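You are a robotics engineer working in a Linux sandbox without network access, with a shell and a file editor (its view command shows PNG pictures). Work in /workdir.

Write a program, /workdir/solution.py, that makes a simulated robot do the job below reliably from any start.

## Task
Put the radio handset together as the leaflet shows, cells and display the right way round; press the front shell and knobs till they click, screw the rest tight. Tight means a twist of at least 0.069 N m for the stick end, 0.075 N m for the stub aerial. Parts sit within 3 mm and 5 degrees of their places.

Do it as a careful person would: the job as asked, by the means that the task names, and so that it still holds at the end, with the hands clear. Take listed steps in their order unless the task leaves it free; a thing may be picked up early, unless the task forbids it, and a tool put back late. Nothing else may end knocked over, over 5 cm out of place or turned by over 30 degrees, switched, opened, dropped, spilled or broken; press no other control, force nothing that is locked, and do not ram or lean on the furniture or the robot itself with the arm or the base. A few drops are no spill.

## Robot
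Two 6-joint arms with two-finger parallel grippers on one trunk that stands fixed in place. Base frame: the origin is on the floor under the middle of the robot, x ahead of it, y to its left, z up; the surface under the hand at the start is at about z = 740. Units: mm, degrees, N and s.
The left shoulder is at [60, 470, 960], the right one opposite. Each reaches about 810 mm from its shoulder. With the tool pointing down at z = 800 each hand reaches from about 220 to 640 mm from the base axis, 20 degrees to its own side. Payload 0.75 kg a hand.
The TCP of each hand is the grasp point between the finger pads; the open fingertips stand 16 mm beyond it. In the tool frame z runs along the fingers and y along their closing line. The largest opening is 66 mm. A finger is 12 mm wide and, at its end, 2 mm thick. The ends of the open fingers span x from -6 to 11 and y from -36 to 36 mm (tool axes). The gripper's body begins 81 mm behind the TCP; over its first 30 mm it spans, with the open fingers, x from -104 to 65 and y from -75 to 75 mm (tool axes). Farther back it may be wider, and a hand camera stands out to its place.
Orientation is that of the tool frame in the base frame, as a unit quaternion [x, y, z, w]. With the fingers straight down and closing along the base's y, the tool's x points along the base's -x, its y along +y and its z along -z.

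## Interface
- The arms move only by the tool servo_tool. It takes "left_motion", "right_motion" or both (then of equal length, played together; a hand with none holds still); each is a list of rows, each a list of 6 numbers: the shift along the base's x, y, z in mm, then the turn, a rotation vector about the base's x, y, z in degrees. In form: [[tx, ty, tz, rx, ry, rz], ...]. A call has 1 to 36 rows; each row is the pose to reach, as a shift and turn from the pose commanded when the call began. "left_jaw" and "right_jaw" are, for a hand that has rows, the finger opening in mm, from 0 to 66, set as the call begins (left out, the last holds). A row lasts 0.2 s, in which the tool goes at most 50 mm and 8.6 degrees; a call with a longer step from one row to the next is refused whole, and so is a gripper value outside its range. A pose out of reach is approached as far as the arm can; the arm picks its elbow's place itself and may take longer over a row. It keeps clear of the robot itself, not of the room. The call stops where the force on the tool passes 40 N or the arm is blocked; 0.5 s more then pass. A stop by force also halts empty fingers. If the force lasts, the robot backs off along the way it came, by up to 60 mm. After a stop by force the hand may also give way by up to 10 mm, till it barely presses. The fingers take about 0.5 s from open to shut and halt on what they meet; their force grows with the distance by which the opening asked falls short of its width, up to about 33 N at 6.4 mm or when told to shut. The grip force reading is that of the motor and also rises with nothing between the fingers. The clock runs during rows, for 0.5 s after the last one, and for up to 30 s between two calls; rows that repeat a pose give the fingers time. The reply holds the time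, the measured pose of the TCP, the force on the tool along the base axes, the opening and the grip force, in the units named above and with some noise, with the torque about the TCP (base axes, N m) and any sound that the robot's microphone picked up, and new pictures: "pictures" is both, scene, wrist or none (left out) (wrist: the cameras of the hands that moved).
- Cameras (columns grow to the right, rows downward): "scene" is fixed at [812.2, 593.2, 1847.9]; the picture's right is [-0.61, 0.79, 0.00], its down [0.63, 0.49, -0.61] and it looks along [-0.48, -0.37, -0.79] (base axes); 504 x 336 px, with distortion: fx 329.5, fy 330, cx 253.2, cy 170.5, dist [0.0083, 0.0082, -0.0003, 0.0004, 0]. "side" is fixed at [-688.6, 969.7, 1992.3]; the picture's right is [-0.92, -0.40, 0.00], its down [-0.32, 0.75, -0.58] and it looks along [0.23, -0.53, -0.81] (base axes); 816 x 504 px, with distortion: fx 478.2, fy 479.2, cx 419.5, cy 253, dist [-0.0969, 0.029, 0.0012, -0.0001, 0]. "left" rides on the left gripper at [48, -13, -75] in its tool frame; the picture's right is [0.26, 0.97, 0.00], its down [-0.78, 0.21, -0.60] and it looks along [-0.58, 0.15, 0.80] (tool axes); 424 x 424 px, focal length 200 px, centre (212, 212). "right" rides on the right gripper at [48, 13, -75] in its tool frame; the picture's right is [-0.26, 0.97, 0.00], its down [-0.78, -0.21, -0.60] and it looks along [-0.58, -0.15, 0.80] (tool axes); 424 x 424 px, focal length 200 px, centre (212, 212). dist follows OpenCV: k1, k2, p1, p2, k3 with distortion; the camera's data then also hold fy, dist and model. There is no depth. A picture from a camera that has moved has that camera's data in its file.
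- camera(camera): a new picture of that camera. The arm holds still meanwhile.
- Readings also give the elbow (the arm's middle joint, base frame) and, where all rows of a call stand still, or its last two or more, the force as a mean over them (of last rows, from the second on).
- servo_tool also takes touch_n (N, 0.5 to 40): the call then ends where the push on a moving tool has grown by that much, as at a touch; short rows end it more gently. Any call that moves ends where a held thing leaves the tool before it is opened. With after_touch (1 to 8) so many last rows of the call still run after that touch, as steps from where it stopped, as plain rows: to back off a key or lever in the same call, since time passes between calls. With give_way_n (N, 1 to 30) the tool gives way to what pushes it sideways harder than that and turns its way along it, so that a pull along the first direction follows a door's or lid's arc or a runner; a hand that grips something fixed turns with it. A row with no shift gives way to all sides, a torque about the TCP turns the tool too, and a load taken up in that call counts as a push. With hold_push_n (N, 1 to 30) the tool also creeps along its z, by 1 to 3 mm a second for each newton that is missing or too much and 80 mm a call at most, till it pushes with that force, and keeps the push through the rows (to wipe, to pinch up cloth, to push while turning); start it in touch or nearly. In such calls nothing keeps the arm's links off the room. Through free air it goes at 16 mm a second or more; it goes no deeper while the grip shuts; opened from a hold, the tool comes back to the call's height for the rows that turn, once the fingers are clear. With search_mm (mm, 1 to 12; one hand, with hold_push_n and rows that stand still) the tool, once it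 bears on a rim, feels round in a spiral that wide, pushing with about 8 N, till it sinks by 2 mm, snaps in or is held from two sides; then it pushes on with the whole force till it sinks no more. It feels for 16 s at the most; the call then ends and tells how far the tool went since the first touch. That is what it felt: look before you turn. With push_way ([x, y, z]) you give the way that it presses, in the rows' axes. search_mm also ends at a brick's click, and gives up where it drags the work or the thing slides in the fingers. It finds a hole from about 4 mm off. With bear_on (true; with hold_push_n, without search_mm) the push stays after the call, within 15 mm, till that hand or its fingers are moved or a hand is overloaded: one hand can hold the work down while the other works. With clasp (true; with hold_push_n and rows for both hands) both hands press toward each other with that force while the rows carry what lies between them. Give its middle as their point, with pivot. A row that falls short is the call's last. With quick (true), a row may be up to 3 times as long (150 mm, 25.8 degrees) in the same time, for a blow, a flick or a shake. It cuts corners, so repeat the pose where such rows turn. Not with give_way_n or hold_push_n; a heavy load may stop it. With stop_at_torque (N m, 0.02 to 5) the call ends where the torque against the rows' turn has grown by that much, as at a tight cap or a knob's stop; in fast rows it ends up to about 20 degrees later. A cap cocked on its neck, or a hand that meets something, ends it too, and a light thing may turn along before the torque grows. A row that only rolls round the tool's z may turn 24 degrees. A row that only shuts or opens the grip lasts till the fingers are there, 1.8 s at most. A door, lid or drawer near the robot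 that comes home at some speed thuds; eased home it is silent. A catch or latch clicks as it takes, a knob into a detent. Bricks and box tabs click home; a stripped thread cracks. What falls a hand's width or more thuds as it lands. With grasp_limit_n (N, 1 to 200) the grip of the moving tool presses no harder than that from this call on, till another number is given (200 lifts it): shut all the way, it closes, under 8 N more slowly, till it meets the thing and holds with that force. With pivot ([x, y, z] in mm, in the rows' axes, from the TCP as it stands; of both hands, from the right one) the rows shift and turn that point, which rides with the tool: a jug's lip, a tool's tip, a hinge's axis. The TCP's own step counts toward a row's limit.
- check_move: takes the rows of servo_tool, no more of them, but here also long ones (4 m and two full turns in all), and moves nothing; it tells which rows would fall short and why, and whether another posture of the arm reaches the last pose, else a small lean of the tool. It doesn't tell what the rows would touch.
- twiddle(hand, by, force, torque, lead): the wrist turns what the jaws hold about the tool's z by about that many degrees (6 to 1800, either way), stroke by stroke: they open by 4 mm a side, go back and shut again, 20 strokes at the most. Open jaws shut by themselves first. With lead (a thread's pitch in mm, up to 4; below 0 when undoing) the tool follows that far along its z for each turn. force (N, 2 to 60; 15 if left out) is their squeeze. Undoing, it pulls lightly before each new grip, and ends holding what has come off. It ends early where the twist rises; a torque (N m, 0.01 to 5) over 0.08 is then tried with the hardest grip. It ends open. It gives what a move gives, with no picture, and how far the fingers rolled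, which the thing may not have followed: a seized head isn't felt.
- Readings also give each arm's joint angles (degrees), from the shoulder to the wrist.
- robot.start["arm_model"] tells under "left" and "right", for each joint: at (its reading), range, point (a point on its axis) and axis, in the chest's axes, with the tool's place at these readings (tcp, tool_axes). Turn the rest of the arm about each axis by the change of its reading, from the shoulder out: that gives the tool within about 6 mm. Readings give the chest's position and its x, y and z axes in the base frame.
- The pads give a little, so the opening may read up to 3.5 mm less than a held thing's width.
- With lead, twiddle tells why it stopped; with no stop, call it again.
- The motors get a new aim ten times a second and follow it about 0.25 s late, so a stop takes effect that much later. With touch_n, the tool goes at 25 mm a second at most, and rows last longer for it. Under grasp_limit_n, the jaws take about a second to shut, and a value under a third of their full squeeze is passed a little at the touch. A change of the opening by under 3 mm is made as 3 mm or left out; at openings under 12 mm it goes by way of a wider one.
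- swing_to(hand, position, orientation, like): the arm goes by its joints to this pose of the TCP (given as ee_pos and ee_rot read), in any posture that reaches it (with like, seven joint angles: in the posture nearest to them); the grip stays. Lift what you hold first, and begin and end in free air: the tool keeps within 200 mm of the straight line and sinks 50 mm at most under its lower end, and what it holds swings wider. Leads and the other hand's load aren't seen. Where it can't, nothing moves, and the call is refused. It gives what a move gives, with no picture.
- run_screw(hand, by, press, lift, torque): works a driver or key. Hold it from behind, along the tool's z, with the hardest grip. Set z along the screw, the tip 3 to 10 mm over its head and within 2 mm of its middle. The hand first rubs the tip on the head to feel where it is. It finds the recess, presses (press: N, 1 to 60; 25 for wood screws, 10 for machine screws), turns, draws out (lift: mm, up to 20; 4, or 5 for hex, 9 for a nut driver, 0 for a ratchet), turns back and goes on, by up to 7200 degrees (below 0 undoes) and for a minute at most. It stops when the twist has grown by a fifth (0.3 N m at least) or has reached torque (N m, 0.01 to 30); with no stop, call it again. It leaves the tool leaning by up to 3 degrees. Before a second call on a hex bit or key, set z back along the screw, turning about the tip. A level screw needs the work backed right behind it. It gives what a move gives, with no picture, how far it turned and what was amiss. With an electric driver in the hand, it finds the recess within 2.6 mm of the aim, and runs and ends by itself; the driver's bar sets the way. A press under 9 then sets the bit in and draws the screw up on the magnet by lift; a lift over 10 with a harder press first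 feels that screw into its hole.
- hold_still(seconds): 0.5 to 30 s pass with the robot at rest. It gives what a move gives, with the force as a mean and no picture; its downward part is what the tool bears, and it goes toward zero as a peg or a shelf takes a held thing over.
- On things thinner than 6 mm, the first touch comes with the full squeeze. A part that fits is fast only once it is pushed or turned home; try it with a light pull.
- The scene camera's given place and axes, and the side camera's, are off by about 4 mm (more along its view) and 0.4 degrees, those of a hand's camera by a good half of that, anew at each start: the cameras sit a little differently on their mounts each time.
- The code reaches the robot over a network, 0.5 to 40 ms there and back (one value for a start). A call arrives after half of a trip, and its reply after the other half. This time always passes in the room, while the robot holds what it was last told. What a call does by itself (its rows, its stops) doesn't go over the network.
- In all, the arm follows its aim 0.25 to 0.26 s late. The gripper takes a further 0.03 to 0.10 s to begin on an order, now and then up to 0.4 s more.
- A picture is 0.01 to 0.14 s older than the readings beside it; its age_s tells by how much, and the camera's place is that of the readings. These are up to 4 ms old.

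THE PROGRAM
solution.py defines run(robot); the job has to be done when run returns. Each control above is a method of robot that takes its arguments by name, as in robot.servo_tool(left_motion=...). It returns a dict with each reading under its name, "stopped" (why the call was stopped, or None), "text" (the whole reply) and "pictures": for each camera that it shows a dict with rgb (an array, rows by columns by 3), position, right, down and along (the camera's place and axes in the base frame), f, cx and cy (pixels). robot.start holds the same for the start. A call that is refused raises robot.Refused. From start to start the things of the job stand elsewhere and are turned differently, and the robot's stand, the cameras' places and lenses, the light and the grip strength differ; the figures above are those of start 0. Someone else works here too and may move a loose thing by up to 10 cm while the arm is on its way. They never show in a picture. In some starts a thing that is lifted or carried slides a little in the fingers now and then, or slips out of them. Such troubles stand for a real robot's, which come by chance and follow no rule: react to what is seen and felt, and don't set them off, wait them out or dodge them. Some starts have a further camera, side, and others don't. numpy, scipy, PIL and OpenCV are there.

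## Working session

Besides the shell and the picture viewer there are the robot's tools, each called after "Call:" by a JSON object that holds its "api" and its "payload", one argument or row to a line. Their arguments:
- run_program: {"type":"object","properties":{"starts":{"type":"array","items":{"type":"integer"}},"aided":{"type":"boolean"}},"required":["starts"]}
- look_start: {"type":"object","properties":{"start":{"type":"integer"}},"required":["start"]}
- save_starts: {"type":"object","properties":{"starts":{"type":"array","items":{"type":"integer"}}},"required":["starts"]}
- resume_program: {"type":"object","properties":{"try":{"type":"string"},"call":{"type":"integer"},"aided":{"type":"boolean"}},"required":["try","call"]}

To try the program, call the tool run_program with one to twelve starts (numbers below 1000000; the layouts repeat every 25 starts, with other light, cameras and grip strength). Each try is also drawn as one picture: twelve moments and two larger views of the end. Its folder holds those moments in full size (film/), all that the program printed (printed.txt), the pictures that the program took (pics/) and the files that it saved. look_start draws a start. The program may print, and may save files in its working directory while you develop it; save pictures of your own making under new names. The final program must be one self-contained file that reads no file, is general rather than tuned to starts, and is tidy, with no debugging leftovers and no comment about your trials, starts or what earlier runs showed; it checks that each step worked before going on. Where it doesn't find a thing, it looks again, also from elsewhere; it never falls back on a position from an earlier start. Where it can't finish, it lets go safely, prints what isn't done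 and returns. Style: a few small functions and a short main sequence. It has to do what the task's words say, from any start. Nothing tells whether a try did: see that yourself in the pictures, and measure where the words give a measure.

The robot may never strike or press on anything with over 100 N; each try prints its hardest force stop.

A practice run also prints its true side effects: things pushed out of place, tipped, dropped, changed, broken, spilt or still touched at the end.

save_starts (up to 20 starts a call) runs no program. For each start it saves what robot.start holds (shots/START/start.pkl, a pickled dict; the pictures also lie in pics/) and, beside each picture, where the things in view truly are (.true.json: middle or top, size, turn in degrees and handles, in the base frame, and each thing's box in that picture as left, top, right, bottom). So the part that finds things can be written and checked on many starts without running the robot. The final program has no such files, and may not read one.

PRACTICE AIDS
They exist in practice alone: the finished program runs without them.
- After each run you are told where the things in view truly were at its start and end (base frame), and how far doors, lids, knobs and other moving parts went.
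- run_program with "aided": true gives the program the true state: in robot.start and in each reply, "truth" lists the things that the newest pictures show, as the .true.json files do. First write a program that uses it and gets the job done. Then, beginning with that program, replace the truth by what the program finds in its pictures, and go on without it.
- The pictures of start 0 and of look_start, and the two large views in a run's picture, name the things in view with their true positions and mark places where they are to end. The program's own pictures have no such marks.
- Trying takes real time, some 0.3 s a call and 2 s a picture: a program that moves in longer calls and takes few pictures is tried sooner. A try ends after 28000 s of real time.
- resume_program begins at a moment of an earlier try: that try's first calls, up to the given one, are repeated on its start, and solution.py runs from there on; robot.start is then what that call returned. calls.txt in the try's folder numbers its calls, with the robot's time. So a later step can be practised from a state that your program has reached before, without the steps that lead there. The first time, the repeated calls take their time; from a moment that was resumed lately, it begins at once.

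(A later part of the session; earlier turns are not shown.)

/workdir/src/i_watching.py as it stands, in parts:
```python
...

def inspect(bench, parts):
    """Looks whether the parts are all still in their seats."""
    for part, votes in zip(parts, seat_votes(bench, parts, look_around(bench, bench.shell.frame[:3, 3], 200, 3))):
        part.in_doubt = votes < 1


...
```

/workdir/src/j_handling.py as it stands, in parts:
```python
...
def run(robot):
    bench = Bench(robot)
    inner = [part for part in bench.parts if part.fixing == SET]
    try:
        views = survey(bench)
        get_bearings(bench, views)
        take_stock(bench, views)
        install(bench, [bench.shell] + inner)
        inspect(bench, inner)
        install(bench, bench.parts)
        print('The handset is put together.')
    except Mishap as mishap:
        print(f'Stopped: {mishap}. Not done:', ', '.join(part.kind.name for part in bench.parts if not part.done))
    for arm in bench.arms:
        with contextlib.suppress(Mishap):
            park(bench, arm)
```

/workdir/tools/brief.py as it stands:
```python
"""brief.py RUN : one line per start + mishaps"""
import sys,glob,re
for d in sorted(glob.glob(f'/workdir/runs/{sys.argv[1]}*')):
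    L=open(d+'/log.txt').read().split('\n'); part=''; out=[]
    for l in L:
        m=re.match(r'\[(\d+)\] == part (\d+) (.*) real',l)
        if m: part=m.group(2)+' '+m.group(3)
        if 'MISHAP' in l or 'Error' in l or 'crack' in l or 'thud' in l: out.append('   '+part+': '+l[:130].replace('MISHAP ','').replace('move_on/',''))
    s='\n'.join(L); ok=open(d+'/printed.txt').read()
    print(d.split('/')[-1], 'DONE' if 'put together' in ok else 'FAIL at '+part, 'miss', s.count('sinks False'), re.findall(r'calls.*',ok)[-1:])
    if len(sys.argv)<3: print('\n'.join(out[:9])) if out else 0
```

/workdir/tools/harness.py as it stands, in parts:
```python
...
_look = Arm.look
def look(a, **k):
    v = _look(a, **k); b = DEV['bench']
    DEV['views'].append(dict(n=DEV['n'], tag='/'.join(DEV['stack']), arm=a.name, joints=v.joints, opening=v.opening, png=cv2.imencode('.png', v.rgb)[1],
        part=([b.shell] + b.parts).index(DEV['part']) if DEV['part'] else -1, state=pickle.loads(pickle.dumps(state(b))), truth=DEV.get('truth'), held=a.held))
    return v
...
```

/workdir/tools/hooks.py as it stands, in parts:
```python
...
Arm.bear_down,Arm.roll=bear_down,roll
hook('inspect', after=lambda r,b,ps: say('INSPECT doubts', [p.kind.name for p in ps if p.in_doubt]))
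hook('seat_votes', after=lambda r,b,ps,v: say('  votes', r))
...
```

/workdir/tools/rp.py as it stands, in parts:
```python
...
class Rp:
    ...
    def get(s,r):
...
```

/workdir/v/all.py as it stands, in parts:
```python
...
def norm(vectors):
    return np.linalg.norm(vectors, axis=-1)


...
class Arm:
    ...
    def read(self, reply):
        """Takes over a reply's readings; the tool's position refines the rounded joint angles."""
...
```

Call:
{"api": "run_program", "payload": {
  "starts": [210,202],
  "aided": true
}}

```text
start 210: the program ran to its end; ended at 120 s after 64 calls; force stops 0; side effects: none; picture: runs/032_start210/film.png
truly, at the start (base frame, mm): handset cell middle [317.0, 181.0, 749.0], turned -111.0 degrees; handset cell middle [443.0, 72.0, 763.0], turned -165.0 degrees; radio module middle [539.0, -229.0, 763.0], turned -172.0 degrees; display unit middle [608.0, -413.0, 761.0], turned 138.0 degrees; toggle switch middle [347.0, -140.0, 764.0], turned -61.0 degrees; toggle switch middle [407.0, -407.0, 764.0], turned -127.0 degrees; toggle switch middle [375.0, -244.0, 778.0], turned 89.0 degrees; toggle switch middle [325.0, -283.0, 764.0], turned -49.0 degrees; potentiometer middle [330.0, -49.0, 760.0], turned 34.0 degrees; stick gimbal middle [688.0, -375.0, 772.0], turned -11.0 degrees; potentiometer middle [552.0, -425.0, 747.0], turned -101.0 degrees; stick gimbal middle [675.0, -59.0, 774.0], turned 179.0 degrees; trim knob middle [439.0, -242.0, 761.0], turned 7.0 degrees; stick end middle [333.0, 58.0, 747.0], turned -147.0 degrees; handset front shell middle [570.0, 249.0, 773.0], turned -79.0 degrees; stub aerial middle [545.0, -360.0, 794.0], turned -90.0 degrees
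truly, at the end (base frame, mm): handset cell middle [317.0, 181.0, 749.0], turned -111.0 degrees; handset cell middle [443.0, 72.0, 763.0], turned -165.0 degrees; radio module middle [539.0, -229.0, 763.0], turned -172.0 degrees; display unit middle [608.0, -413.0, 761.0], turned 139.0 degrees; toggle switch middle [347.0, -140.0, 764.0], turned -61.0 degrees; toggle switch middle [407.0, -407.0, 764.0], turned -127.0 degrees; toggle switch middle [375.0, -244.0, 778.0], turned 89.0 degrees; toggle switch middle [325.0, -283.0, 764.0], turned -49.0 degrees; potentiometer middle [330.0, -49.0, 760.0], turned 34.0 degrees; stick gimbal middle [689.0, -377.0, 772.0], turned -11.0 degrees; potentiometer middle [552.0, -425.0, 747.0], turned -101.0 degrees; stick gimbal middle [675.0, -59.0, 774.0], turned 179.0 degrees; trim knob middle [439.0, -242.0, 761.0], turned 7.0 degrees; stick end middle [475.0, -419.0, 747.0], turned -164.0 degrees; handset front shell middle [570.0, 249.0, 773.0], turned -79.0 degrees; stub aerial middle [545.0, -360.0, 794.0], turned -90.0 degrees
TypeError: look() takes 1 positional argument but 2 were given
calls 64 real 116s cpu 34s

start 202: the program ran to its end; ended at 115 s after 64 calls; force stops 0; side effects: none; picture: runs/032_start202/film.png
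truly, at the start (base frame, mm): handset cell middle [383.0, 492.0, 749.0], turned -31.0 degrees; handset cell middle [316.0, 293.0, 763.0], turned -126.0 degrees; radio module middle [316.0, -56.0, 763.0], turned -101.0 degrees; display unit middle [534.0, -277.0, 754.0], turned 161.0 degrees; toggle switch middle [334.0, 142.0, 778.0], turned 81.0 degrees; toggle switch middle [282.0, 6.0, 764.0], turned 135.0 degrees; toggle switch middle [419.0, -75.0, 778.0], turned -21.0 degrees; toggle switch middle [496.0, -149.0, 778.0], turned 176.0 degrees; potentiometer middle [427.0, 208.0, 774.0], turned 94.0 degrees; stick gimbal middle [551.0, -130.0, 779.0], turned 52.0 degrees; potentiometer middle [391.0, -294.0, 760.0], turned 147.0 degrees; stick gimbal middle [603.0, 54.0, 779.0], turned 85.0 degrees; trim knob middle [382.0, -207.0, 761.0], turned -115.0 degrees; stick end middle [293.0, 51.0, 749.0], turned 166.0 degrees; trim knob middle [382.0, -267.0, 748.0], turned -13.0 degrees; stick end middle [369.0, 346.0, 761.0], turned 20.0 degrees
truly, at the end (base frame, mm): handset cell middle [383.0, 492.0, 749.0], turned -31.0 degrees; handset cell middle [316.0, 293.0, 763.0], turned -126.0 degrees; radio module middle [316.0, -56.0, 763.0], turned -101.0 degrees; display unit middle [534.0, -277.0, 754.0], turned 161.0 degrees; toggle switch middle [334.0, 142.0, 778.0], turned 81.0 degrees; toggle switch middle [282.0, 6.0, 764.0], turned 135.0 degrees; toggle switch middle [496.0, -149.0, 778.0], turned 177.0 degrees; potentiometer middle [427.0, 208.0, 774.0], turned 94.0 degrees; stick gimbal middle [551.0, -130.0, 779.0], turned 52.0 degrees; potentiometer middle [391.0, -294.0, 760.0], turned 147.0 degrees; stick gimbal middle [603.0, 54.0, 779.0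], turned 85.0 degrees; trim knob middle [382.0, -207.0, 761.0], turned -115.0 degrees; stick end middle [293.0, 51.0, 749.0], turned 166.0 degrees; trim knob middle [382.0, -267.0, 748.0], turned -13.0 degrees; stick end middle [370.0, 346.0, 761.0], turned 22.0 degrees; handset front shell middle [537.0, 335.0, 773.0], turned 103.0 degrees
TypeError: look() takes 1 positional argument but 2 were given
calls 64 real 113s cpu 32s
```

```bash
cd /workdir; sed -i 's/^def look(a, \*\*k):/def look(a, *r, **k):/; s/v = _look(a, \*\*k)/v = _look(a, *r, **k)/' tools/harness.py; sed -i "s/opening=v.opening, png/opening=v.opening, shade=v.shade, png/" tools/harness.py
cat > tools/lint.py <<'E'
"""undefined names, unused top-level names, call arity of top-level functions, long lines"""
import ast,builtins,glob,symtable,inspect,re
s=''.join(open(f).read() for f in sorted(glob.glob('/workdir/src/*.py'))); G={}; exec(s,G); T=ast.parse(s)
def walk(t):
    for y in t.get_symbols():
        if t.get_type()!='module' and y.is_global() and y.get_name() not in G and not hasattr(builtins,y.get_name()): print('undefined',y.get_name(),'in',t.get_name())
        if t.get_type()=='function' and y.is_local() and not y.is_referenced() and y.get_name() not in('_','self','.0') and not any(y.get_name() in c.get_identifiers() for c in t.get_children()): print('unused',y.get_name(),'in',t.get_name())
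    for c in t.get_children(): walk(c)
walk(symtable.symtable(s,'s','exec'))
M={}
for c in G.values():
    if inspect.isclass(c) and c.__module__=='builtins' :
        for n,f in vars(c).items():
            if inspect.isfunction(f) and n[0]!='_': M.setdefault(n,[]).append(f)
for n in ast.walk(T):
    if isinstance(n,ast.Call) and not any(isinstance(a,ast.Starred) for a in n.args):
        k={x.arg:0 for x in n.keywords if x.arg}
        if isinstance(n.func,ast.Name) and inspect.isfunction(G.get(n.func.id)): fs,a=[G[n.func.id]],len(n.args)
        elif isinstance(n.func,ast.Attribute) and n.func.attr in M and getattr(n.func.value,'id','') not in('np','cv2'): fs,a=M[n.func.attr],len(n.args)+1
        else: continue
        def ok(f):
            try: inspect.signature(f).bind(*[0]*a,**k); return True
            except TypeError: return False
        if not any(map(ok,fs)): print('arity',ast.unparse(n)[:90])
for n in list(G)+list(M):
    if n[0]!='_' and len(re.findall(r'\b'+n+r'\b',s))<2 and n!='run': print('unused',n)
print(len(s.split('\n')),'lines; long:',[i+1 for i,l in enumerate(s.split('\n')) if len(l)>120])
E
sed -i 's/def inspect(/def look_over(/' src/i_watching.py; sed -i 's/inspect(bench, inner)/look_over(bench, inner)/' src/j_handling.py; sed -i "s/hook('inspect'/hook('look_over'/" tools/hooks.py
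python tools/lint.py;  python tools/build.py force_miss=1 last=12
```

```text
unused at in rod
unused angles in rod
unused colour in __init__
unused tool in finger_poses
unused opening in finger_poses
unused size in frame_walls
unused wall in frame_walls
unused heights in frame_walls
unused at in frame_walls
unused colour in frame_walls
unused point in by_sides
unused height in by_round
unused width in by_round
unused length in by_ends
unused margin in shows
unused seen in outline
unused weighted in match
unused seen in colour_match
unused step in resting_turns
unused probes in nearest_views
unused tone in share
unused point in nearby
unused distance in nearby
unused without in things
unused under in crowding
unused kind in turning_cost
unused frames in turning_cost
unused level in travel
unused way in viewpoints
1753 lines; long: [248, 603, 1164, 1189, 1196]
```

Call:
{"api": "run_program", "payload": {
  "starts": [210,202],
  "aided": true
}}

```text
start 210: the program ran to its end; ended at 2861 s after 1516 calls; force stops 1, the hardest at 44 N; side effects: none; picture: runs/033_start210/film.png
truly, at the start (base frame, mm): handset cell middle [317.0, 181.0, 749.0], turned -111.0 degrees; handset cell middle [443.0, 72.0, 763.0], turned -165.0 degrees; radio module middle [539.0, -229.0, 763.0], turned -172.0 degrees; display unit middle [608.0, -413.0, 761.0], turned 138.0 degrees; toggle switch middle [347.0, -140.0, 764.0], turned -61.0 degrees; toggle switch middle [407.0, -407.0, 764.0], turned -127.0 degrees; toggle switch middle [375.0, -244.0, 778.0], turned 89.0 degrees; toggle switch middle [325.0, -283.0, 764.0], turned -49.0 degrees; potentiometer middle [330.0, -49.0, 760.0], turned 34.0 degrees; stick gimbal middle [688.0, -375.0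, 772.0], turned -11.0 degrees; potentiometer middle [552.0, -425.0, 747.0], turned -101.0 degrees; stick gimbal middle [675.0, -59.0, 774.0], turned 179.0 degrees; trim knob middle [439.0, -242.0, 761.0], turned 7.0 degrees; stick end middle [333.0, 58.0, 747.0], turned -147.0 degrees; handset front shell middle [570.0, 249.0, 773.0], turned -79.0 degrees; stub aerial middle [545.0, -360.0, 794.0], turned -90.0 degrees
truly, at the end (base frame, mm): handset cell middle [526.0, 405.0, 753.0], turned 18.0 degrees; handset cell middle [436.0, 377.0, 753.0], turned 17.0 degrees; radio module middle [461.0, 455.0, 753.0], turned -162.0 degrees; display unit middle [472.0, 421.0, 757.0], turned 18.0 degrees; toggle switch middle [380.0, 463.0, 768.0], turned 108.0 degrees; toggle switch middle [403.0, 471.0, 768.0], turned 108.0 degrees; toggle switch middle [499.0, 501.0, 768.0], turned 108.0 degrees; toggle switch middle [522.0, 508.0, 768.0], turned -162.0 degrees; potentiometer middle [472.0, 492.0, 764.0], turned 17.0 degrees; stick gimbal middle [416.0, 426.0, 769.0], turned -162.0 degrees; potentiometer middle [430.0, 479.0, 764.0], turned 108.0 degrees; stick gimbal middle [686.0, -57.0, 771.0], turned 180.0 degrees; stick end middle [475.0, -419.0, 747.0], turned -164.0 degrees; handset front shell middle [572.0, 267.0, 772.0], turned -77.0 degrees; stub aerial middle [545.0, -360.0, 794.0], turned -90.0 degrees; handset back shell middle [463.0, 446.0, 757.0], turned 18.0 degrees
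cell: stopped in row 2 (left hand): it sank and bears again, or is held from two sides; the commanded pose is now the measured one
display: stopped in row 2 (left hand): it sank and bears again, or is held from two sides; the commanded pose is now the measured one
red toggle: stopped in row 2 (left hand): it sank and bears again, or is held from two sides; the commanded pose is now the measured one
yellow toggle: something is in the way
yellow toggle: stopped in row 2 (left hand): it sank and bears again, or is held from two sides; the commanded pose is now the measured one
green toggle: stopped in row 3 (right hand): the force on the tool passed its limit at 44 N (the readings are from after the stop); the commanded pose is now the measured one
green toggle: something is in the way
green toggle: something is in the way
green toggle: something is in the way
green toggle: stopped in row 2 (left hand): it sank and bears again, or is held from two sides; the commanded pose is now the measured one
white toggle: something is in the way
white toggle: stopped in row 2 (left hand): it sank and bears again, or is held from two sides; the commanded pose is now the measured one
red gimbal: stopped in row 2 (left hand): it sank and bears again, or is held from two sides; the commanded pose is now the measured one
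red gimbal: it is not where it was
blue gimbal: no way to take it
blue gimbal: no way to take it
blue gimbal: no way to take it
blue gimbal: no way to take it
blue gimbal: something is in the way
blue gimbal: no way to take it
blue gimbal: no way to take it
blue gimbal: no way to take it
blue gimbal: no way to take it
blue gimbal: no way to take it
Stopped: gave up on the blue gimbal. Not done: blue gimbal, front shell, knob, knob, stick end, stick end, aerial
calls 1516 real 2320s cpu 247s

start 202: the program ran to its end; ended at 2075 s after 946 calls; force stops 0; side effects: none; picture: runs/033_start202/film.png
truly, at the start (base frame, mm): handset cell middle [383.0, 492.0, 749.0], turned -31.0 degrees; handset cell middle [316.0, 293.0, 763.0], turned -126.0 degrees; radio module middle [316.0, -56.0, 763.0], turned -101.0 degrees; display unit middle [534.0, -277.0, 754.0], turned 161.0 degrees; toggle switch middle [334.0, 142.0, 778.0], turned 81.0 degrees; toggle switch middle [282.0, 6.0, 764.0], turned 135.0 degrees; toggle switch middle [419.0, -75.0, 778.0], turned -21.0 degrees; toggle switch middle [496.0, -149.0, 778.0], turned 176.0 degrees; potentiometer middle [427.0, 208.0, 774.0], turned 94.0 degrees; stick gimbal middle [551.0, -130.0, 779.0], turned 52.0 degrees; potentiometer middle [391.0, -294.0, 760.0], turned 147.0 degrees; stick gimbal middle [603.0, 54.0, 779.0], turned 85.0 degrees; trim knob middle [382.0, -207.0, 761.0], turned -115.0 degrees; stick end middle [293.0, 51.0, 749.0], turned 166.0 degrees; trim knob middle [382.0, -267.0, 748.0], turned -13.0 degrees; stick end middle [369.0, 346.0, 761.0], turned 20.0 degrees
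truly, at the end (base frame, mm): handset cell middle [460.0, 654.0, 753.0], turned 178.0 degrees; handset cell middle [366.0, 657.0, 753.0], turned 179.0 degrees; radio module middle [411.0, 589.0, 753.0], turned -2.0 degrees; display unit middle [412.0, 625.0, 757.0], turned 178.0 degrees; toggle switch middle [484.0, 555.0, 768.0], turned 88.0 degrees; toggle switch middle [460.0, 555.0, 768.0], turned 178.0 degrees; toggle switch middle [360.0, 558.0, 768.0], turned 178.0 degrees; toggle switch middle [336.0, 559.0, 768.0], turned -92.0 degrees; potentiometer middle [388.0, 557.0, 764.0], turned -2.0 degrees; stick gimbal middle [463.0, 601.0, 769.0], turned 88.0 degrees; potentiometer middle [432.0, 556.0, 764.0], turned 178.0 degrees; stick gimbal middle [359.0, 605.0, 769.0], turned 178.0 degrees; trim knob middle [382.0, -207.0, 761.0], turned -115.0 degrees; trim knob middle [382.0, -267.0, 748.0], turned -13.0 degrees; handset front shell middle [537.0, 335.0, 773.0], turned 103.0 degrees; stub aerial middle [495.0, -210.0, 794.0], turned -90.0 degrees
cell: stopped in row 6 (left hand): the held thing left the tool; the commanded pose is now the measured one
display: stopped in row 2 (left hand): it sank and bears again, or is held from two sides; the commanded pose is now the measured one
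display: stopped in row 2 (left hand): it sank and bears again, or is held from two sides; the commanded pose is now the measured one
yellow toggle: stopped in row 2 (left hand): it sank and bears again, or is held from two sides; the commanded pose is now the measured one
green toggle: stopped in row 2 (left hand): it sank and bears again, or is held from two sides; the commanded pose is now the measured one
green toggle: stopped in row 30 (left hand): the held thing left the tool; the commanded pose is now the measured one
white toggle: something is in the way
white toggle: something is in the way
white toggle: stopped in row 2 (left hand): it sank and bears again, or is held from two sides; the commanded pose is now the measured one
potentiometer: stopped in row 2 (left hand): it sank and bears again, or is held from two sides; the commanded pose is now the measured one
potentiometer: stopped in row 2 (left hand): it sank and bears again, or is held from two sides; the commanded pose is now the measured one
red gimbal: the arm does not follow
blue gimbal: stopped in row 2 (left hand): it sank and bears again, or is held from two sides; the commanded pose is now the measured one
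blue gimbal: stopped in row 7 (left hand): the held thing left the tool; the commanded pose is now the measured one
blue gimbal: stopped in row 2 (left hand): it sank and bears again, or is held from two sides; the commanded pose is now the measured one
calls 946 real 1654s cpu 136s
```

```bash
cd /workdir; for r in 210 202; do grep -E -B3 "FEEL" runs/033_start$r/log.txt | grep -E "FEEL|move \['sinks" | tail -n +1 | awk '/FEEL/{print prev; print} {prev=$0}' | cut -c1-95; done; grep FEEL runs/033_start202/log.txt | head -1 | cut -c90-; python tools/brief.py 033 x; grep MISHAP runs/033*/log.txt | grep -v "it sank" | cut -c14-130
```

```text
[140]     move ['sinks_in'] [ 3.3 -1.   5.9 -0.2 -0.7  0.2] F [-3.1, 0.3, 6.7] w 17.0
[141]     FEEL [-0.6 -0.7 -5.2  0.1 -0.4  0. ] [0.5, 0.3, 3.7] time_s: 257.6 | left_ee_pos: [53
[218]     move ['sinks_in'] [ 3.2 -0.8  3.7 -0.3 -0.7  0.2] F [-0.5, 1.0, 13.8] w 38.7
[219]     FEEL [-2.9  7.1 -7.3 -1.7  0.7 -0.5] [-2.5, -0.2, 6.4] time_s: 424.2 | left_ee_pos: [
[291]     move ['sinks_in'] [ 2.   0.6  4.6  0.1 -0.8 -0.4] F [-4.1, 0.0, 16.5] w 12.8
[292]     FEEL [-5.4 -2.7 -9.1 -0.   0.7 -0.1] [-1.7, -0.2, 8.2] time_s: 588.4 | left_ee_pos: [
[399]     move ['sinks_in'] [ 0.2  0.2  3.3 -0.2 -0.1  0.3] F [-3.1, 0.0, 13.6] w 12.8
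[400]     FEEL [ 0.8  0.2 -8.7  0.1 -0.4  0.1] [-2.8, -0.4, 7.4] time_s: 798.5 | left_ee_pos: [
[619]     move ['sinks_in'] [-0.8 -1.   3.2 -0.5  0.5  0.2] F [-3.4, 2.0, 17.2] w 12.8
[620]     FEEL [ 3.4 -0.9 -8.8 -0.5 -1.7  0.1] [0.5, -1.0, 8.0] time_s: 1221.5 | left_ee_pos: [
[736]     move ['sinks_in'] [ 4.8  0.2  4.   0.2 -0.7  0. ] F [-5.7, -0.8, 4.8] w 12.8
[737]     FEEL [-4.3 -0.6 -8.7  0.3 -0.8 -0.3] [0.2, -1.3, 8.3] time_s: 1457.4 | left_ee_pos: [
[916]     move ['sinks_in'] [ 3.9  0.1  5.8 -0.3 -1.   0. ] F [-8.4, 0.4, 12.9] w 49.0
[917]     FEEL [-4.8  0.  -7.8 -0.6  0.5 -0.2] [0.7, 0.4, 0.1] time_s: 1816.4 | left_ee_pos: [4
[968]     move ['sinks_in'] [ 0.4  0.7  2.8  0.1 -0.3  0. ] F [-0.1, 0.5, 10.6] w 49.0
[969]     FEEL [ 5.9  1.  -6.1  1.  -3.7  1.5] [-3.4, 3.3, 8.0] time_s: 1954.8 | left_ee_pos: [
[183]     move ['sinks_in'] [ 1.3  0.4  3.5  0.1 -0.4  0. ] F [0.4, -0.9, 8.2] w 38.9
[184]     FEEL [-6.4  1.8 -8.  -0.2  0.9 -0.1] [-1.0, 2.0, 8.0] time_s: 359.1 | left_ee_pos: [4
[217]     move ['sinks_in'] [ 2.2  0.6  3.4  0.1 -0.6  0. ] F [-1.1, -0.5, 10.4] w 38.9
[218]     FEEL [-4.8  3.4 -7.7 -0.4  1.1  0.3] [1.0, 0.1, 4.4] time_s: 452.3 | left_ee_pos: [40
[292]     move ['sinks_in'] [ 1.5  0.2  4.4  0.3 -0.3  0.1] F [-2.2, -0.6, 18.4] w 12.8
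[293]     FEEL [-0.1 -8.3 -8.7 -0.5 -1.4 -1. ] [-3.6, -1.2, 4.0] time_s: 621.7 | left_ee_pos: [
[372]     move ['sinks_in'] [ 0.9  0.6  4.1  0.  -0.4  0.1] F [-4.7, 0.2, 18.0] w 12.8
[373]     FEEL [ 2.   4.1 -9.2  0.  -0.4 -0.1] [-2.9, -1.0, 9.0] time_s: 794.6 | left_ee_pos: [
[543]     move ['sinks_in'] [ 3.4  1.4  4.2  0.2 -0.8  0.3] F [-4.8, -1.2, 12.2] w 12.8
[544]     FEEL [-2.7 -1.9 -9.2  0.1 -0.3 -0.7] [-0.1, -0.4, 4.7] time_s: 1140.0 | left_ee_pos: 
[627]     move ['sinks_in'] [-0.7 -0.4  4.6 -0.   0.   0.4] F [-3.7, -0.4, 12.3] w 13.0
[628]     FEEL [ 3.3  2.7 -9.3 -0.1  0.3  0.1] [-2.6, -0.7, 8.5] time_s: 1322.7 | left_ee_pos: 
[681]     move ['sinks_in'] [ 2.2  1.4  4.7  0.2 -0.7 -0.1] F [-4.6, -1.9, 16.6] w 13.0
[682]     FEEL [-1.1 -0.  -9.  -0.1  0.9  0.3] [-1.9, 0.8, 8.0] time_s: 1447.4 | left_ee_pos: [
[819]     move ['sinks_in'] [ 1.6  0.6  3.9  0.3 -0.4 -0.3] F [0.0, -1.6, 9.6] w 49.0
[820]     FEEL [ 2.8  1.5 -7.3  0.1 -2.  -0.2] [0.5, 0.1, 4.8] time_s: 1759.2 | left_ee_pos: [3
[896]     move ['sinks_in'] [ 1.2 -0.2  2.2  0.1 -0.4  0.2] F [0.1, -1.7, 6.2] w 49.0
[897]     FEEL [ 2.9 -2.7 -6.3  0.3 -0.9  0.3] [-0.9, 0.0, 4.0] time_s: 1966.4 | left_ee_pos: [
os: [410.9, 627.8, 774.5] | left_ee_rot: [-0.704, 0.71, -0.008, -0.009] | left_contact_force: [-1.0, 2.0, 8.0] | left_mean force: [-0.28, 0.15, 6.67] | left_wrist_torque: [-0.21, 0.04, -0.05] | left_gripper_width: 38.9 | left_gripper_force: 33.4 | left_joint angles: [-24.8, 27.1, 0.0, 111.7, 1.9, 42.0, 63.3] | left_elbow: [231.9, 549.9, 1199.9] | right_ee_pos: [298.0, -462.5, 1002.0] | right_ee
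033_start202 FAIL at 13 front shell miss 0 ['calls 946 real 1654s cpu 136s']
033_start210 FAIL at 12 blue gimbal miss 0 ['calls 1516 real 2320s cpu 247s']
t202/log.txt:[97] MISHAP move_on/insert/travel stopped in row 6 (left hand): the held thing left the tool; the comman
t202/log.txt:[409] MISHAP move_on/insert/travel stopped in row 30 (left hand): the held thing left the tool; the comm
t202/log.txt:[464] MISHAP move_on/straddle something is in the way
t202/log.txt:[494] MISHAP move_on/straddle something is in the way
t202/log.txt:[747] MISHAP move_on/put_down/let_go the arm does not follow
t202/log.txt:[748] MISHAP recover/seek_handset/look_around/travel/travel the arm does not follow
t202/log.txt:[828] MISHAP recover/seek_handset/track_handset the handset is not where it was
t202/log.txt:[861] MISHAP move_on/insert/travel stopped in row 7 (left hand): the held thing left the tool; the comma
t202/log.txt:[946] MISHAP look_over/seat_votes/track_handset the handset is not where it was
t202/log.txt:[946] MISHAP look_over/seat_votes/track_handset the handset is not where it was
t210/log.txt:[348] MISHAP move_on/straddle something is in the way
t210/log.txt:[461] MISHAP move_on/straddle stopped in row 3 (right hand): the force on the tool passed its limit at 4
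t210/log.txt:[524] MISHAP move_on/insert/sinks_in/sinks_in something is in the way
t210/log.txt:[557] MISHAP move_on/straddle something is in the way
t210/log.txt:[587] MISHAP move_on/straddle something is in the way
t210/log.txt:[698] MISHAP move_on/insert/sinks_in/sinks_in something is in the way
t210/log.txt:[745] MISHAP recover/seek_handset/track_handset the handset is not where it was
t210/log.txt:[939] MISHAP move_on/approach/track it is not where it was
t210/log.txt:[978] MISHAP move_on/approach/plan no way to take it
t210/log.txt:[991] MISHAP move_on/approach/plan no way to take it
t210/log.txt:[1004] MISHAP move_on/approach/plan no way to take it
t210/log.txt:[1067] MISHAP move_on/approach/plan no way to take it
t210/log.txt:[1139] MISHAP move_on/straddle something is in the way
t210/log.txt:[1202] MISHAP move_on/approach/plan no way to take it
t210/log.txt:[1264] MISHAP move_on/approach/plan no way to take it
t210/log.txt:[1326] MISHAP move_on/approach/plan no way to take it
t210/log.txt:[1388] MISHAP move_on/approach/plan no way to take it
t210/log.txt:[1450] MISHAP move_on/approach/plan no way to take it
```

```bash
cd /workdir; s() { awk -v a=$2 -v b=$3 '{n=substr($1,2)+0} n>=a && n<=b' runs/$1/log.txt | cut -c1-${4:-150}; }; s 033_start210 338 348; echo; s 033_start210 452 461; echo;  s 033_start210 549 557 | tail -4; echo; s 033_start210 975 991; echo; s 033_start202 744 748
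```

```text
[338]     move ['straddle'] [ 2.1  0.4  0.1 -0.3  0.   0.4] F [0.6, 0.0, -0.9] w 23.8
[339]     move ['straddle'] [ 2.   0.2  0.4 -0.3  0.   0.2] F [1.9, 0.1, -0.6] w 23.8
[340]     move ['straddle'] [ 1.8  0.2  0.3 -0.3  0.   0.2] F [2.8, 1.1, -0.3] w 23.8
[341]     move ['straddle'] [ 1.7  0.1  0.3 -0.3  0.1  0.2] F [2.9, 0.1, -1.5] w 23.8
[342]     move ['straddle'] [-1.1 -0.6 -3.5 -0.1  1.   0.1] F [-4.3, -2.6, 14.5] w 24.3
[343]     move ['straddle'] [-1.8  1.7 -2.5 -0.   0.6  0.5] F [2.7, 0.2, -2.1] w 23.8
[344]     move ['straddle'] [-1.4 -0.6 -2.4  0.   0.5  0.1] F [0.9, 1.0, -1.6] w 23.8
[345]     move ['straddle'] [-1.3 -2.3 -2.7 -0.8  0.4  0.3] F [2.4, 0.7, -2.1] w 23.8
[346]     move ['straddle'] [-0.5 -0.7 -2.4 -0.3  0.3 -0.2] F [2.7, 1.1, -2.3] w 23.8
[347]     move ['straddle'] [-5.7  0.2 -1.9  0.1  1.6  0.2] F [2.2, 1.5, -3.3] w 23.8
[348]     move ['straddle'] [16.8  1.5  7.2  0.2 -2.   0.1] F [2.7, -0.3, -2.2] w 23.8
[348] MISHAP move_on/straddle something is in the way
[348] == part 6 yellow toggle real 561s cpu 50s

[452]     move ['straddle'] [-2.7 -4.9 -7.3 -0.1  1.1 -0.3] F [0.9, 0.3, 1.4] w 23.8
[453]     move ['straddle'] [ 7.1  4.1  2.4  1.2 -0.8 -0.4] F [-0.7, 0.1, -2.0] w 23.8
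[454]     move ['straddle'] [-3.6 -3.3 -2.8  0.2  0.3 -0. ] F [3.5, 3.4, -2.5] w 23.8
[455]     move ['straddle'] [ 2.9  1.8 -1.9  0.5 -0.1 -0.2] F [-3.1, -2.7, 0.6] w 23.8
[456]     move ['straddle'] [-2.3 -2.9 -1.4 -0.1  0.2 -0.1] F [3.4, 2.6, -2.0] w 23.8
[457]     move ['straddle'] [ 8.5 18.2 10.2  3.4 -2.7  0.5] F [-9.6, 2.1, 20.3] w 24.8
[458]     move ['straddle'] [ 5.8  4.1 10.   1.5 -1.3 -0.4] F [0.5, 7.8, 28.3] w 24.0
[459]     move ['straddle'] [ 1.3  3.9  9.2  1.2 -0.8 -0.1] F [1.4, 6.3, 26.3] w 24.0
[460]     move ['straddle'] [ 9.1  3.8 10.4  1.2 -1.4 -0.2] F [-6.6, -0.5, 21.7] w 24.2
[461]    STOP stopped in row 3 (right hand): the force on the tool passed its limit at 44 N (the readings are from after the stop); the commanded pose
[461]     move ['straddle'] [ 9.2  7.2 10.8  2.3 -2.5  0.4] F [-2.5, 0.5, 7.9] w 24.0
[461] MISHAP move_on/straddle stopped in row 3 (right hand): the force on the tool passed its limit at 44 N (the readings are from after the stop); th
[461] == part 7 green toggle real 728s cpu 57s

[556]     move ['straddle'] [ 2.3 -3.3 -0.2 -0.5 -0.5 -0.1] F [-2.3, 4.1, 0.8] w 24.2
[557]     move ['straddle'] [-3.2  5.2 -2.2  1.5  1.1  0. ] F [3.9, -6.0, -2.6] w 24.2
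[557] MISHAP move_on/straddle something is in the way
[557] == part 7 green toggle real 858s cpu 63s

[976]   handset moved [ 4.3  1.7 -0.3 -0.1 -0.3  2.4]
[976]   shows seated 1 truth err [ 2.6  0.2 -1. ] tilt 0 yaw -162.0
[976] == part 12 blue gimbal real 1573s cpu 105s
[976]  plan right cost 37.9 final False w 7.0 open 17.0 tilt 49/50 from [668.7 -59.1 753.4] tilt 25 to [479.7 108.1 765.4] tilt 20
[978]   track [680.3 -56.1 749. ] tilt 21 moved [11.7  3.  -4.4 -0.1 -3.7  0.9] q 0.61 truth err [4.4 1.  1. ] tilt 19 yaw 180.0
[978] MISHAP move_on/approach/plan no way to take it
[978] == part 12 blue gimbal real 1579s cpu 106s
[981]   handset moved [-0.1  0.  -0.1 -0.   0.2 -0.1]
[981] SEEK
[991]   found [679.9 -56.8 750. ] tilt 20 False truth err [3.6 0.  2.2] tilt 19 yaw 180.0
[991] == part 12 blue gimbal real 1597s cpu 107s
[991] MISHAP move_on/approach/plan no way to take it
[991] == part 12 blue gimbal real 1598s cpu 108s

[745]     move ['put_down'] [ 4.4 -2.2  1.4 -3.4 -0.7 -0.1] F [5.3, 11.0, -1.2] w 49.0
[747]     move ['let_go'] [-1.2 15.  78.2  2.8 -1.7  0.6] F [-5.8, -9.1, 2.8] w 60.0
[747] MISHAP move_on/put_down/let_go the arm does not follow
[747] == part 11 red gimbal real 1252s cpu 90s
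[748] MISHAP recover/seek_handset/look_around/travel/travel the arm does not follow
```

```bash
cd /workdir/tools; cat > cl.py <<'E'
"""cl.py RUN a b : calls with joints"""
from rp import *
R=Rp(sys.argv[1]); np.set_printoptions(precision=1)
for n,name,tag,k,r in R.calls:
    if int(sys.argv[2])<=n<=int(sys.argv[3]) and name!='camera':
        h='left' if 'left_motion' in k or k.get('hand')=='left' else 'right'; m=np.array(k.get(h+'_motion',[[0]*6]))
        print(n,tag.split('/')[-1],h[0],len(m),m[-1],'J',np.delete(r[h+'_joint angles'],2),np.array(r[h+'_ee_pos']),(r['stopped'] or '')[:40],[l for l in r['text'].split('\n') if 'short' in l or 'note' in l][:1] or '')
E
python cl.py 033_start202 738 749; grep -B14 "^\[747\] MISHAP" ../runs/033_start202/log.txt | grep -E "plan" ; grep "^\[7[23][0-9]\]  plan" ../runs/033_start202/log.txt; python cl.py 033_start210 449 457;  grep "^\[44[0-9]\]  plan" ../runs/033_start210/log.txt
```

```text
738 straddle r 4 [19.2 17.7 21.1  4.8 -5.  -0.8] J [ 39.1  58.3  45.9 -14.4  67.6  86.3] [ 560.6 -123.1  801. ]  
739 straddle r 5 [-25.5 -22.9 -55.5  -6.4   7.1  -0.8] J [ 39.1  59.7  48.1 -14.6  70.4  86.6] [ 542.3 -138.8  774.6]  
740 straddle r 3 [12.9 12.4 34.8  3.6 -4.1  2.3] J [ 39.2  58.4  49.4 -14.7  67.7  85.2] [ 547.1 -133.8  781.2]  
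741 take_hold r 4 [0. 0. 0. 0. 0. 0.] J [ 39.2  58.4  49.4 -14.5  67.7  85. ] [ 546.6 -133.3  781.5]  
742 lift r 5 [-3.7 12.9 20.8  3.3  1.8 -0.2] J [ 39.2  58.1  45.7 -10.5  71.   83.7] [ 543.7 -119.6  800.5]  
743 lift r 6 [  8.2 -21.6  -1.6  -3.1  -1.8  -0.7] J [ 38.4  57.1  48.8 -14.2  69.5  84.2] [ 551.  -139.3  797.2]  
744 travel r 23 [-130.9  229.7   -9.1    2.6   -8.1   97.5] J [54.4 66.5 29.   8.4 64.  -3.5] [426.9  88.5 811.6]  
745 put_down r 11 [ 14.7 -16.3   2.   -2.2  -3.3  -0.3] J [54.2 66.8 31.8  4.9 62.8 -3.7] [433.9  73.6 789.8]  
746 let_go r 4 [0. 0. 0. 0. 0. 0.] J [54.2 66.4 33.   4.4 62.  -3.5] [434.7  71.6 787.4]  
747 let_go r 5 [-10.9  11.4  35.6  -1.    0.8   2.1] J [55.  65.2 18.2  4.6 74.8 -3.6] [431.9  87.2 880.9]  
748 travel r 25 [-147.8 -546.2   86.6   -7.5   24.8  -60.6] J [ -3.6 -17.3 132.    8.2  70.1  -2. ] [ 285.5 -457.5  941.2]  
749 travel l 9 [ 43.7  -4.6 119.7  15.7  -4.3 -21. ] J [ -7.    1.8 111.2 -12.7  60.7 155.9] [421.1 552.8 946.1]  
[725]  plan right cost 22.1 final False w 50.0 open 60.0 tilt 20/20 from [ 552.1 -131.   754.5] tilt 0 to [430.6  78.9 754. ] tilt 0
449 straddle r 4 [0. 0. 0. 0. 0. 0.] J [ 38.8  26.1 103.5 -10.3  55.3 133.9] [ 391.2 -241.7  815.1]  
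450 straddle r 4 [-21.  -18.4 -20.2  -3.7   3.7   0.1] J [ 39.   27.4 106.2 -10.7  55.5 134.4] [ 373.6 -255.9  797.2]  
451 straddle r 3 [21.3 18.9 33.5  3.9 -4.8  0.1] J [ 39.2  26.3 103.8 -10.5  55.7 134.2] [ 387.  -241.8  812.6]  
452 straddle r 3 [-21.3 -17.8 -31.8  -4.1   4.6   0. ] J [ 39.2  27.5 105.5 -10.7  56.  134.3] [ 374.8 -252.9  799.1]  
453 straddle r 3 [19.1 16.9 30.5  3.6 -4.4  0. ] J [ 39.4  26.9 103.8 -10.8  56.  134.7] [ 384.5 -243.7  808.4]  
454 straddle r 3 [-13.3 -11.   -9.4  -1.8   1.9   0.1] J [ 39.6  26.5 106.1 -11.1  55.7 134.8] [ 374.  -251.   803.4]  
455 straddle r 3 [  6.2   5.4 -11.3  -0.5   0.5  -0. ] J [ 39.6  27.3 104.4 -11.   56.1 134.8] [ 380.6 -245.9  804.2]  
456 straddle r 3 [-6.  -5.  11.8  0.4 -0.5  0. ] J [ 39.7  26.6 105.6 -11.3  56.1 135. ] [ 375.2 -250.9  805. ]  
457 straddle r 6 [ 11.9  12.  -32.8   1.6  -1.2   0.6] J [ 40.6  28.3 104.2 -10.8  51.4 135.5] [ 385.8 -229.6  796.2]  
[446]  plan right cost 21.5 final False w 14.0 open 24.0 tilt 10/10 from [ 379.  -243.6  754.2] tilt 0 to [403.4  50.2 754. ] tilt 0
```

```bash
cd /workdir/tools; cat > t1.py <<'E'
from rp import *
R=Rp('033_start202'); last=None
for n,name,tag,k,r in R.calls:
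    p=np.array(r['right_ee_pos'])
    if 'right_motion' not in k and k.get('hand')!='right' and last is not None and norm(p-last)>1 or r['stopped']: print(n,tag.split('/')[-1],p,(r['stopped'] or '')[17:60])
    last=p
    if n>640: break
E
python t1.py | head -30
```

```text
Traceback (most recent call last):
  File "/workdir/tools/t1.py", line 4, in <module>
    p=np.array(r['right_ee_pos'])
               ~^^^^^^^^^^^^^^^^
KeyError: 'right_ee_pos'
```

```bash
cd /workdir/tools; sed -i "s/^    p=np.array/    if name=='camera': continue\n    p=np.array/" t1.py; python t1.py | head -30
```

```text
49 travel [ 300.4 -470.  1001.8] 
97 travel [ 300.2 -469.7 1003.2] (left hand): the held thing left the tool; 
168 travel [ 299.5 -462.5 1000.6] 
184 sinks_in [ 298.  -462.5 1002. ] (left hand): it sank and bears again, or is
218 sinks_in [ 297.6 -462.5 1001.8] (left hand): it sank and bears again, or is
293 sinks_in [ 297.6 -462.6 1001.7] (left hand): it sank and bears again, or is
359 travel [ 298.8 -462.5  998.5] 
373 sinks_in [ 297.3 -462.9  998.8] (left hand): it sank and bears again, or is
409 travel [ 296.9 -462.5  998.7]  (left hand): the held thing left the tool;
529 travel [ 288.5 -464.9  991.8] 
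544 sinks_in [ 286.5 -465.6  992.2] (left hand): it sank and bears again, or is
614 travel [ 286.1 -466.1  989.9] 
628 sinks_in [ 285.  -466.7  990.6] (left hand): it sank and bears again, or is
```

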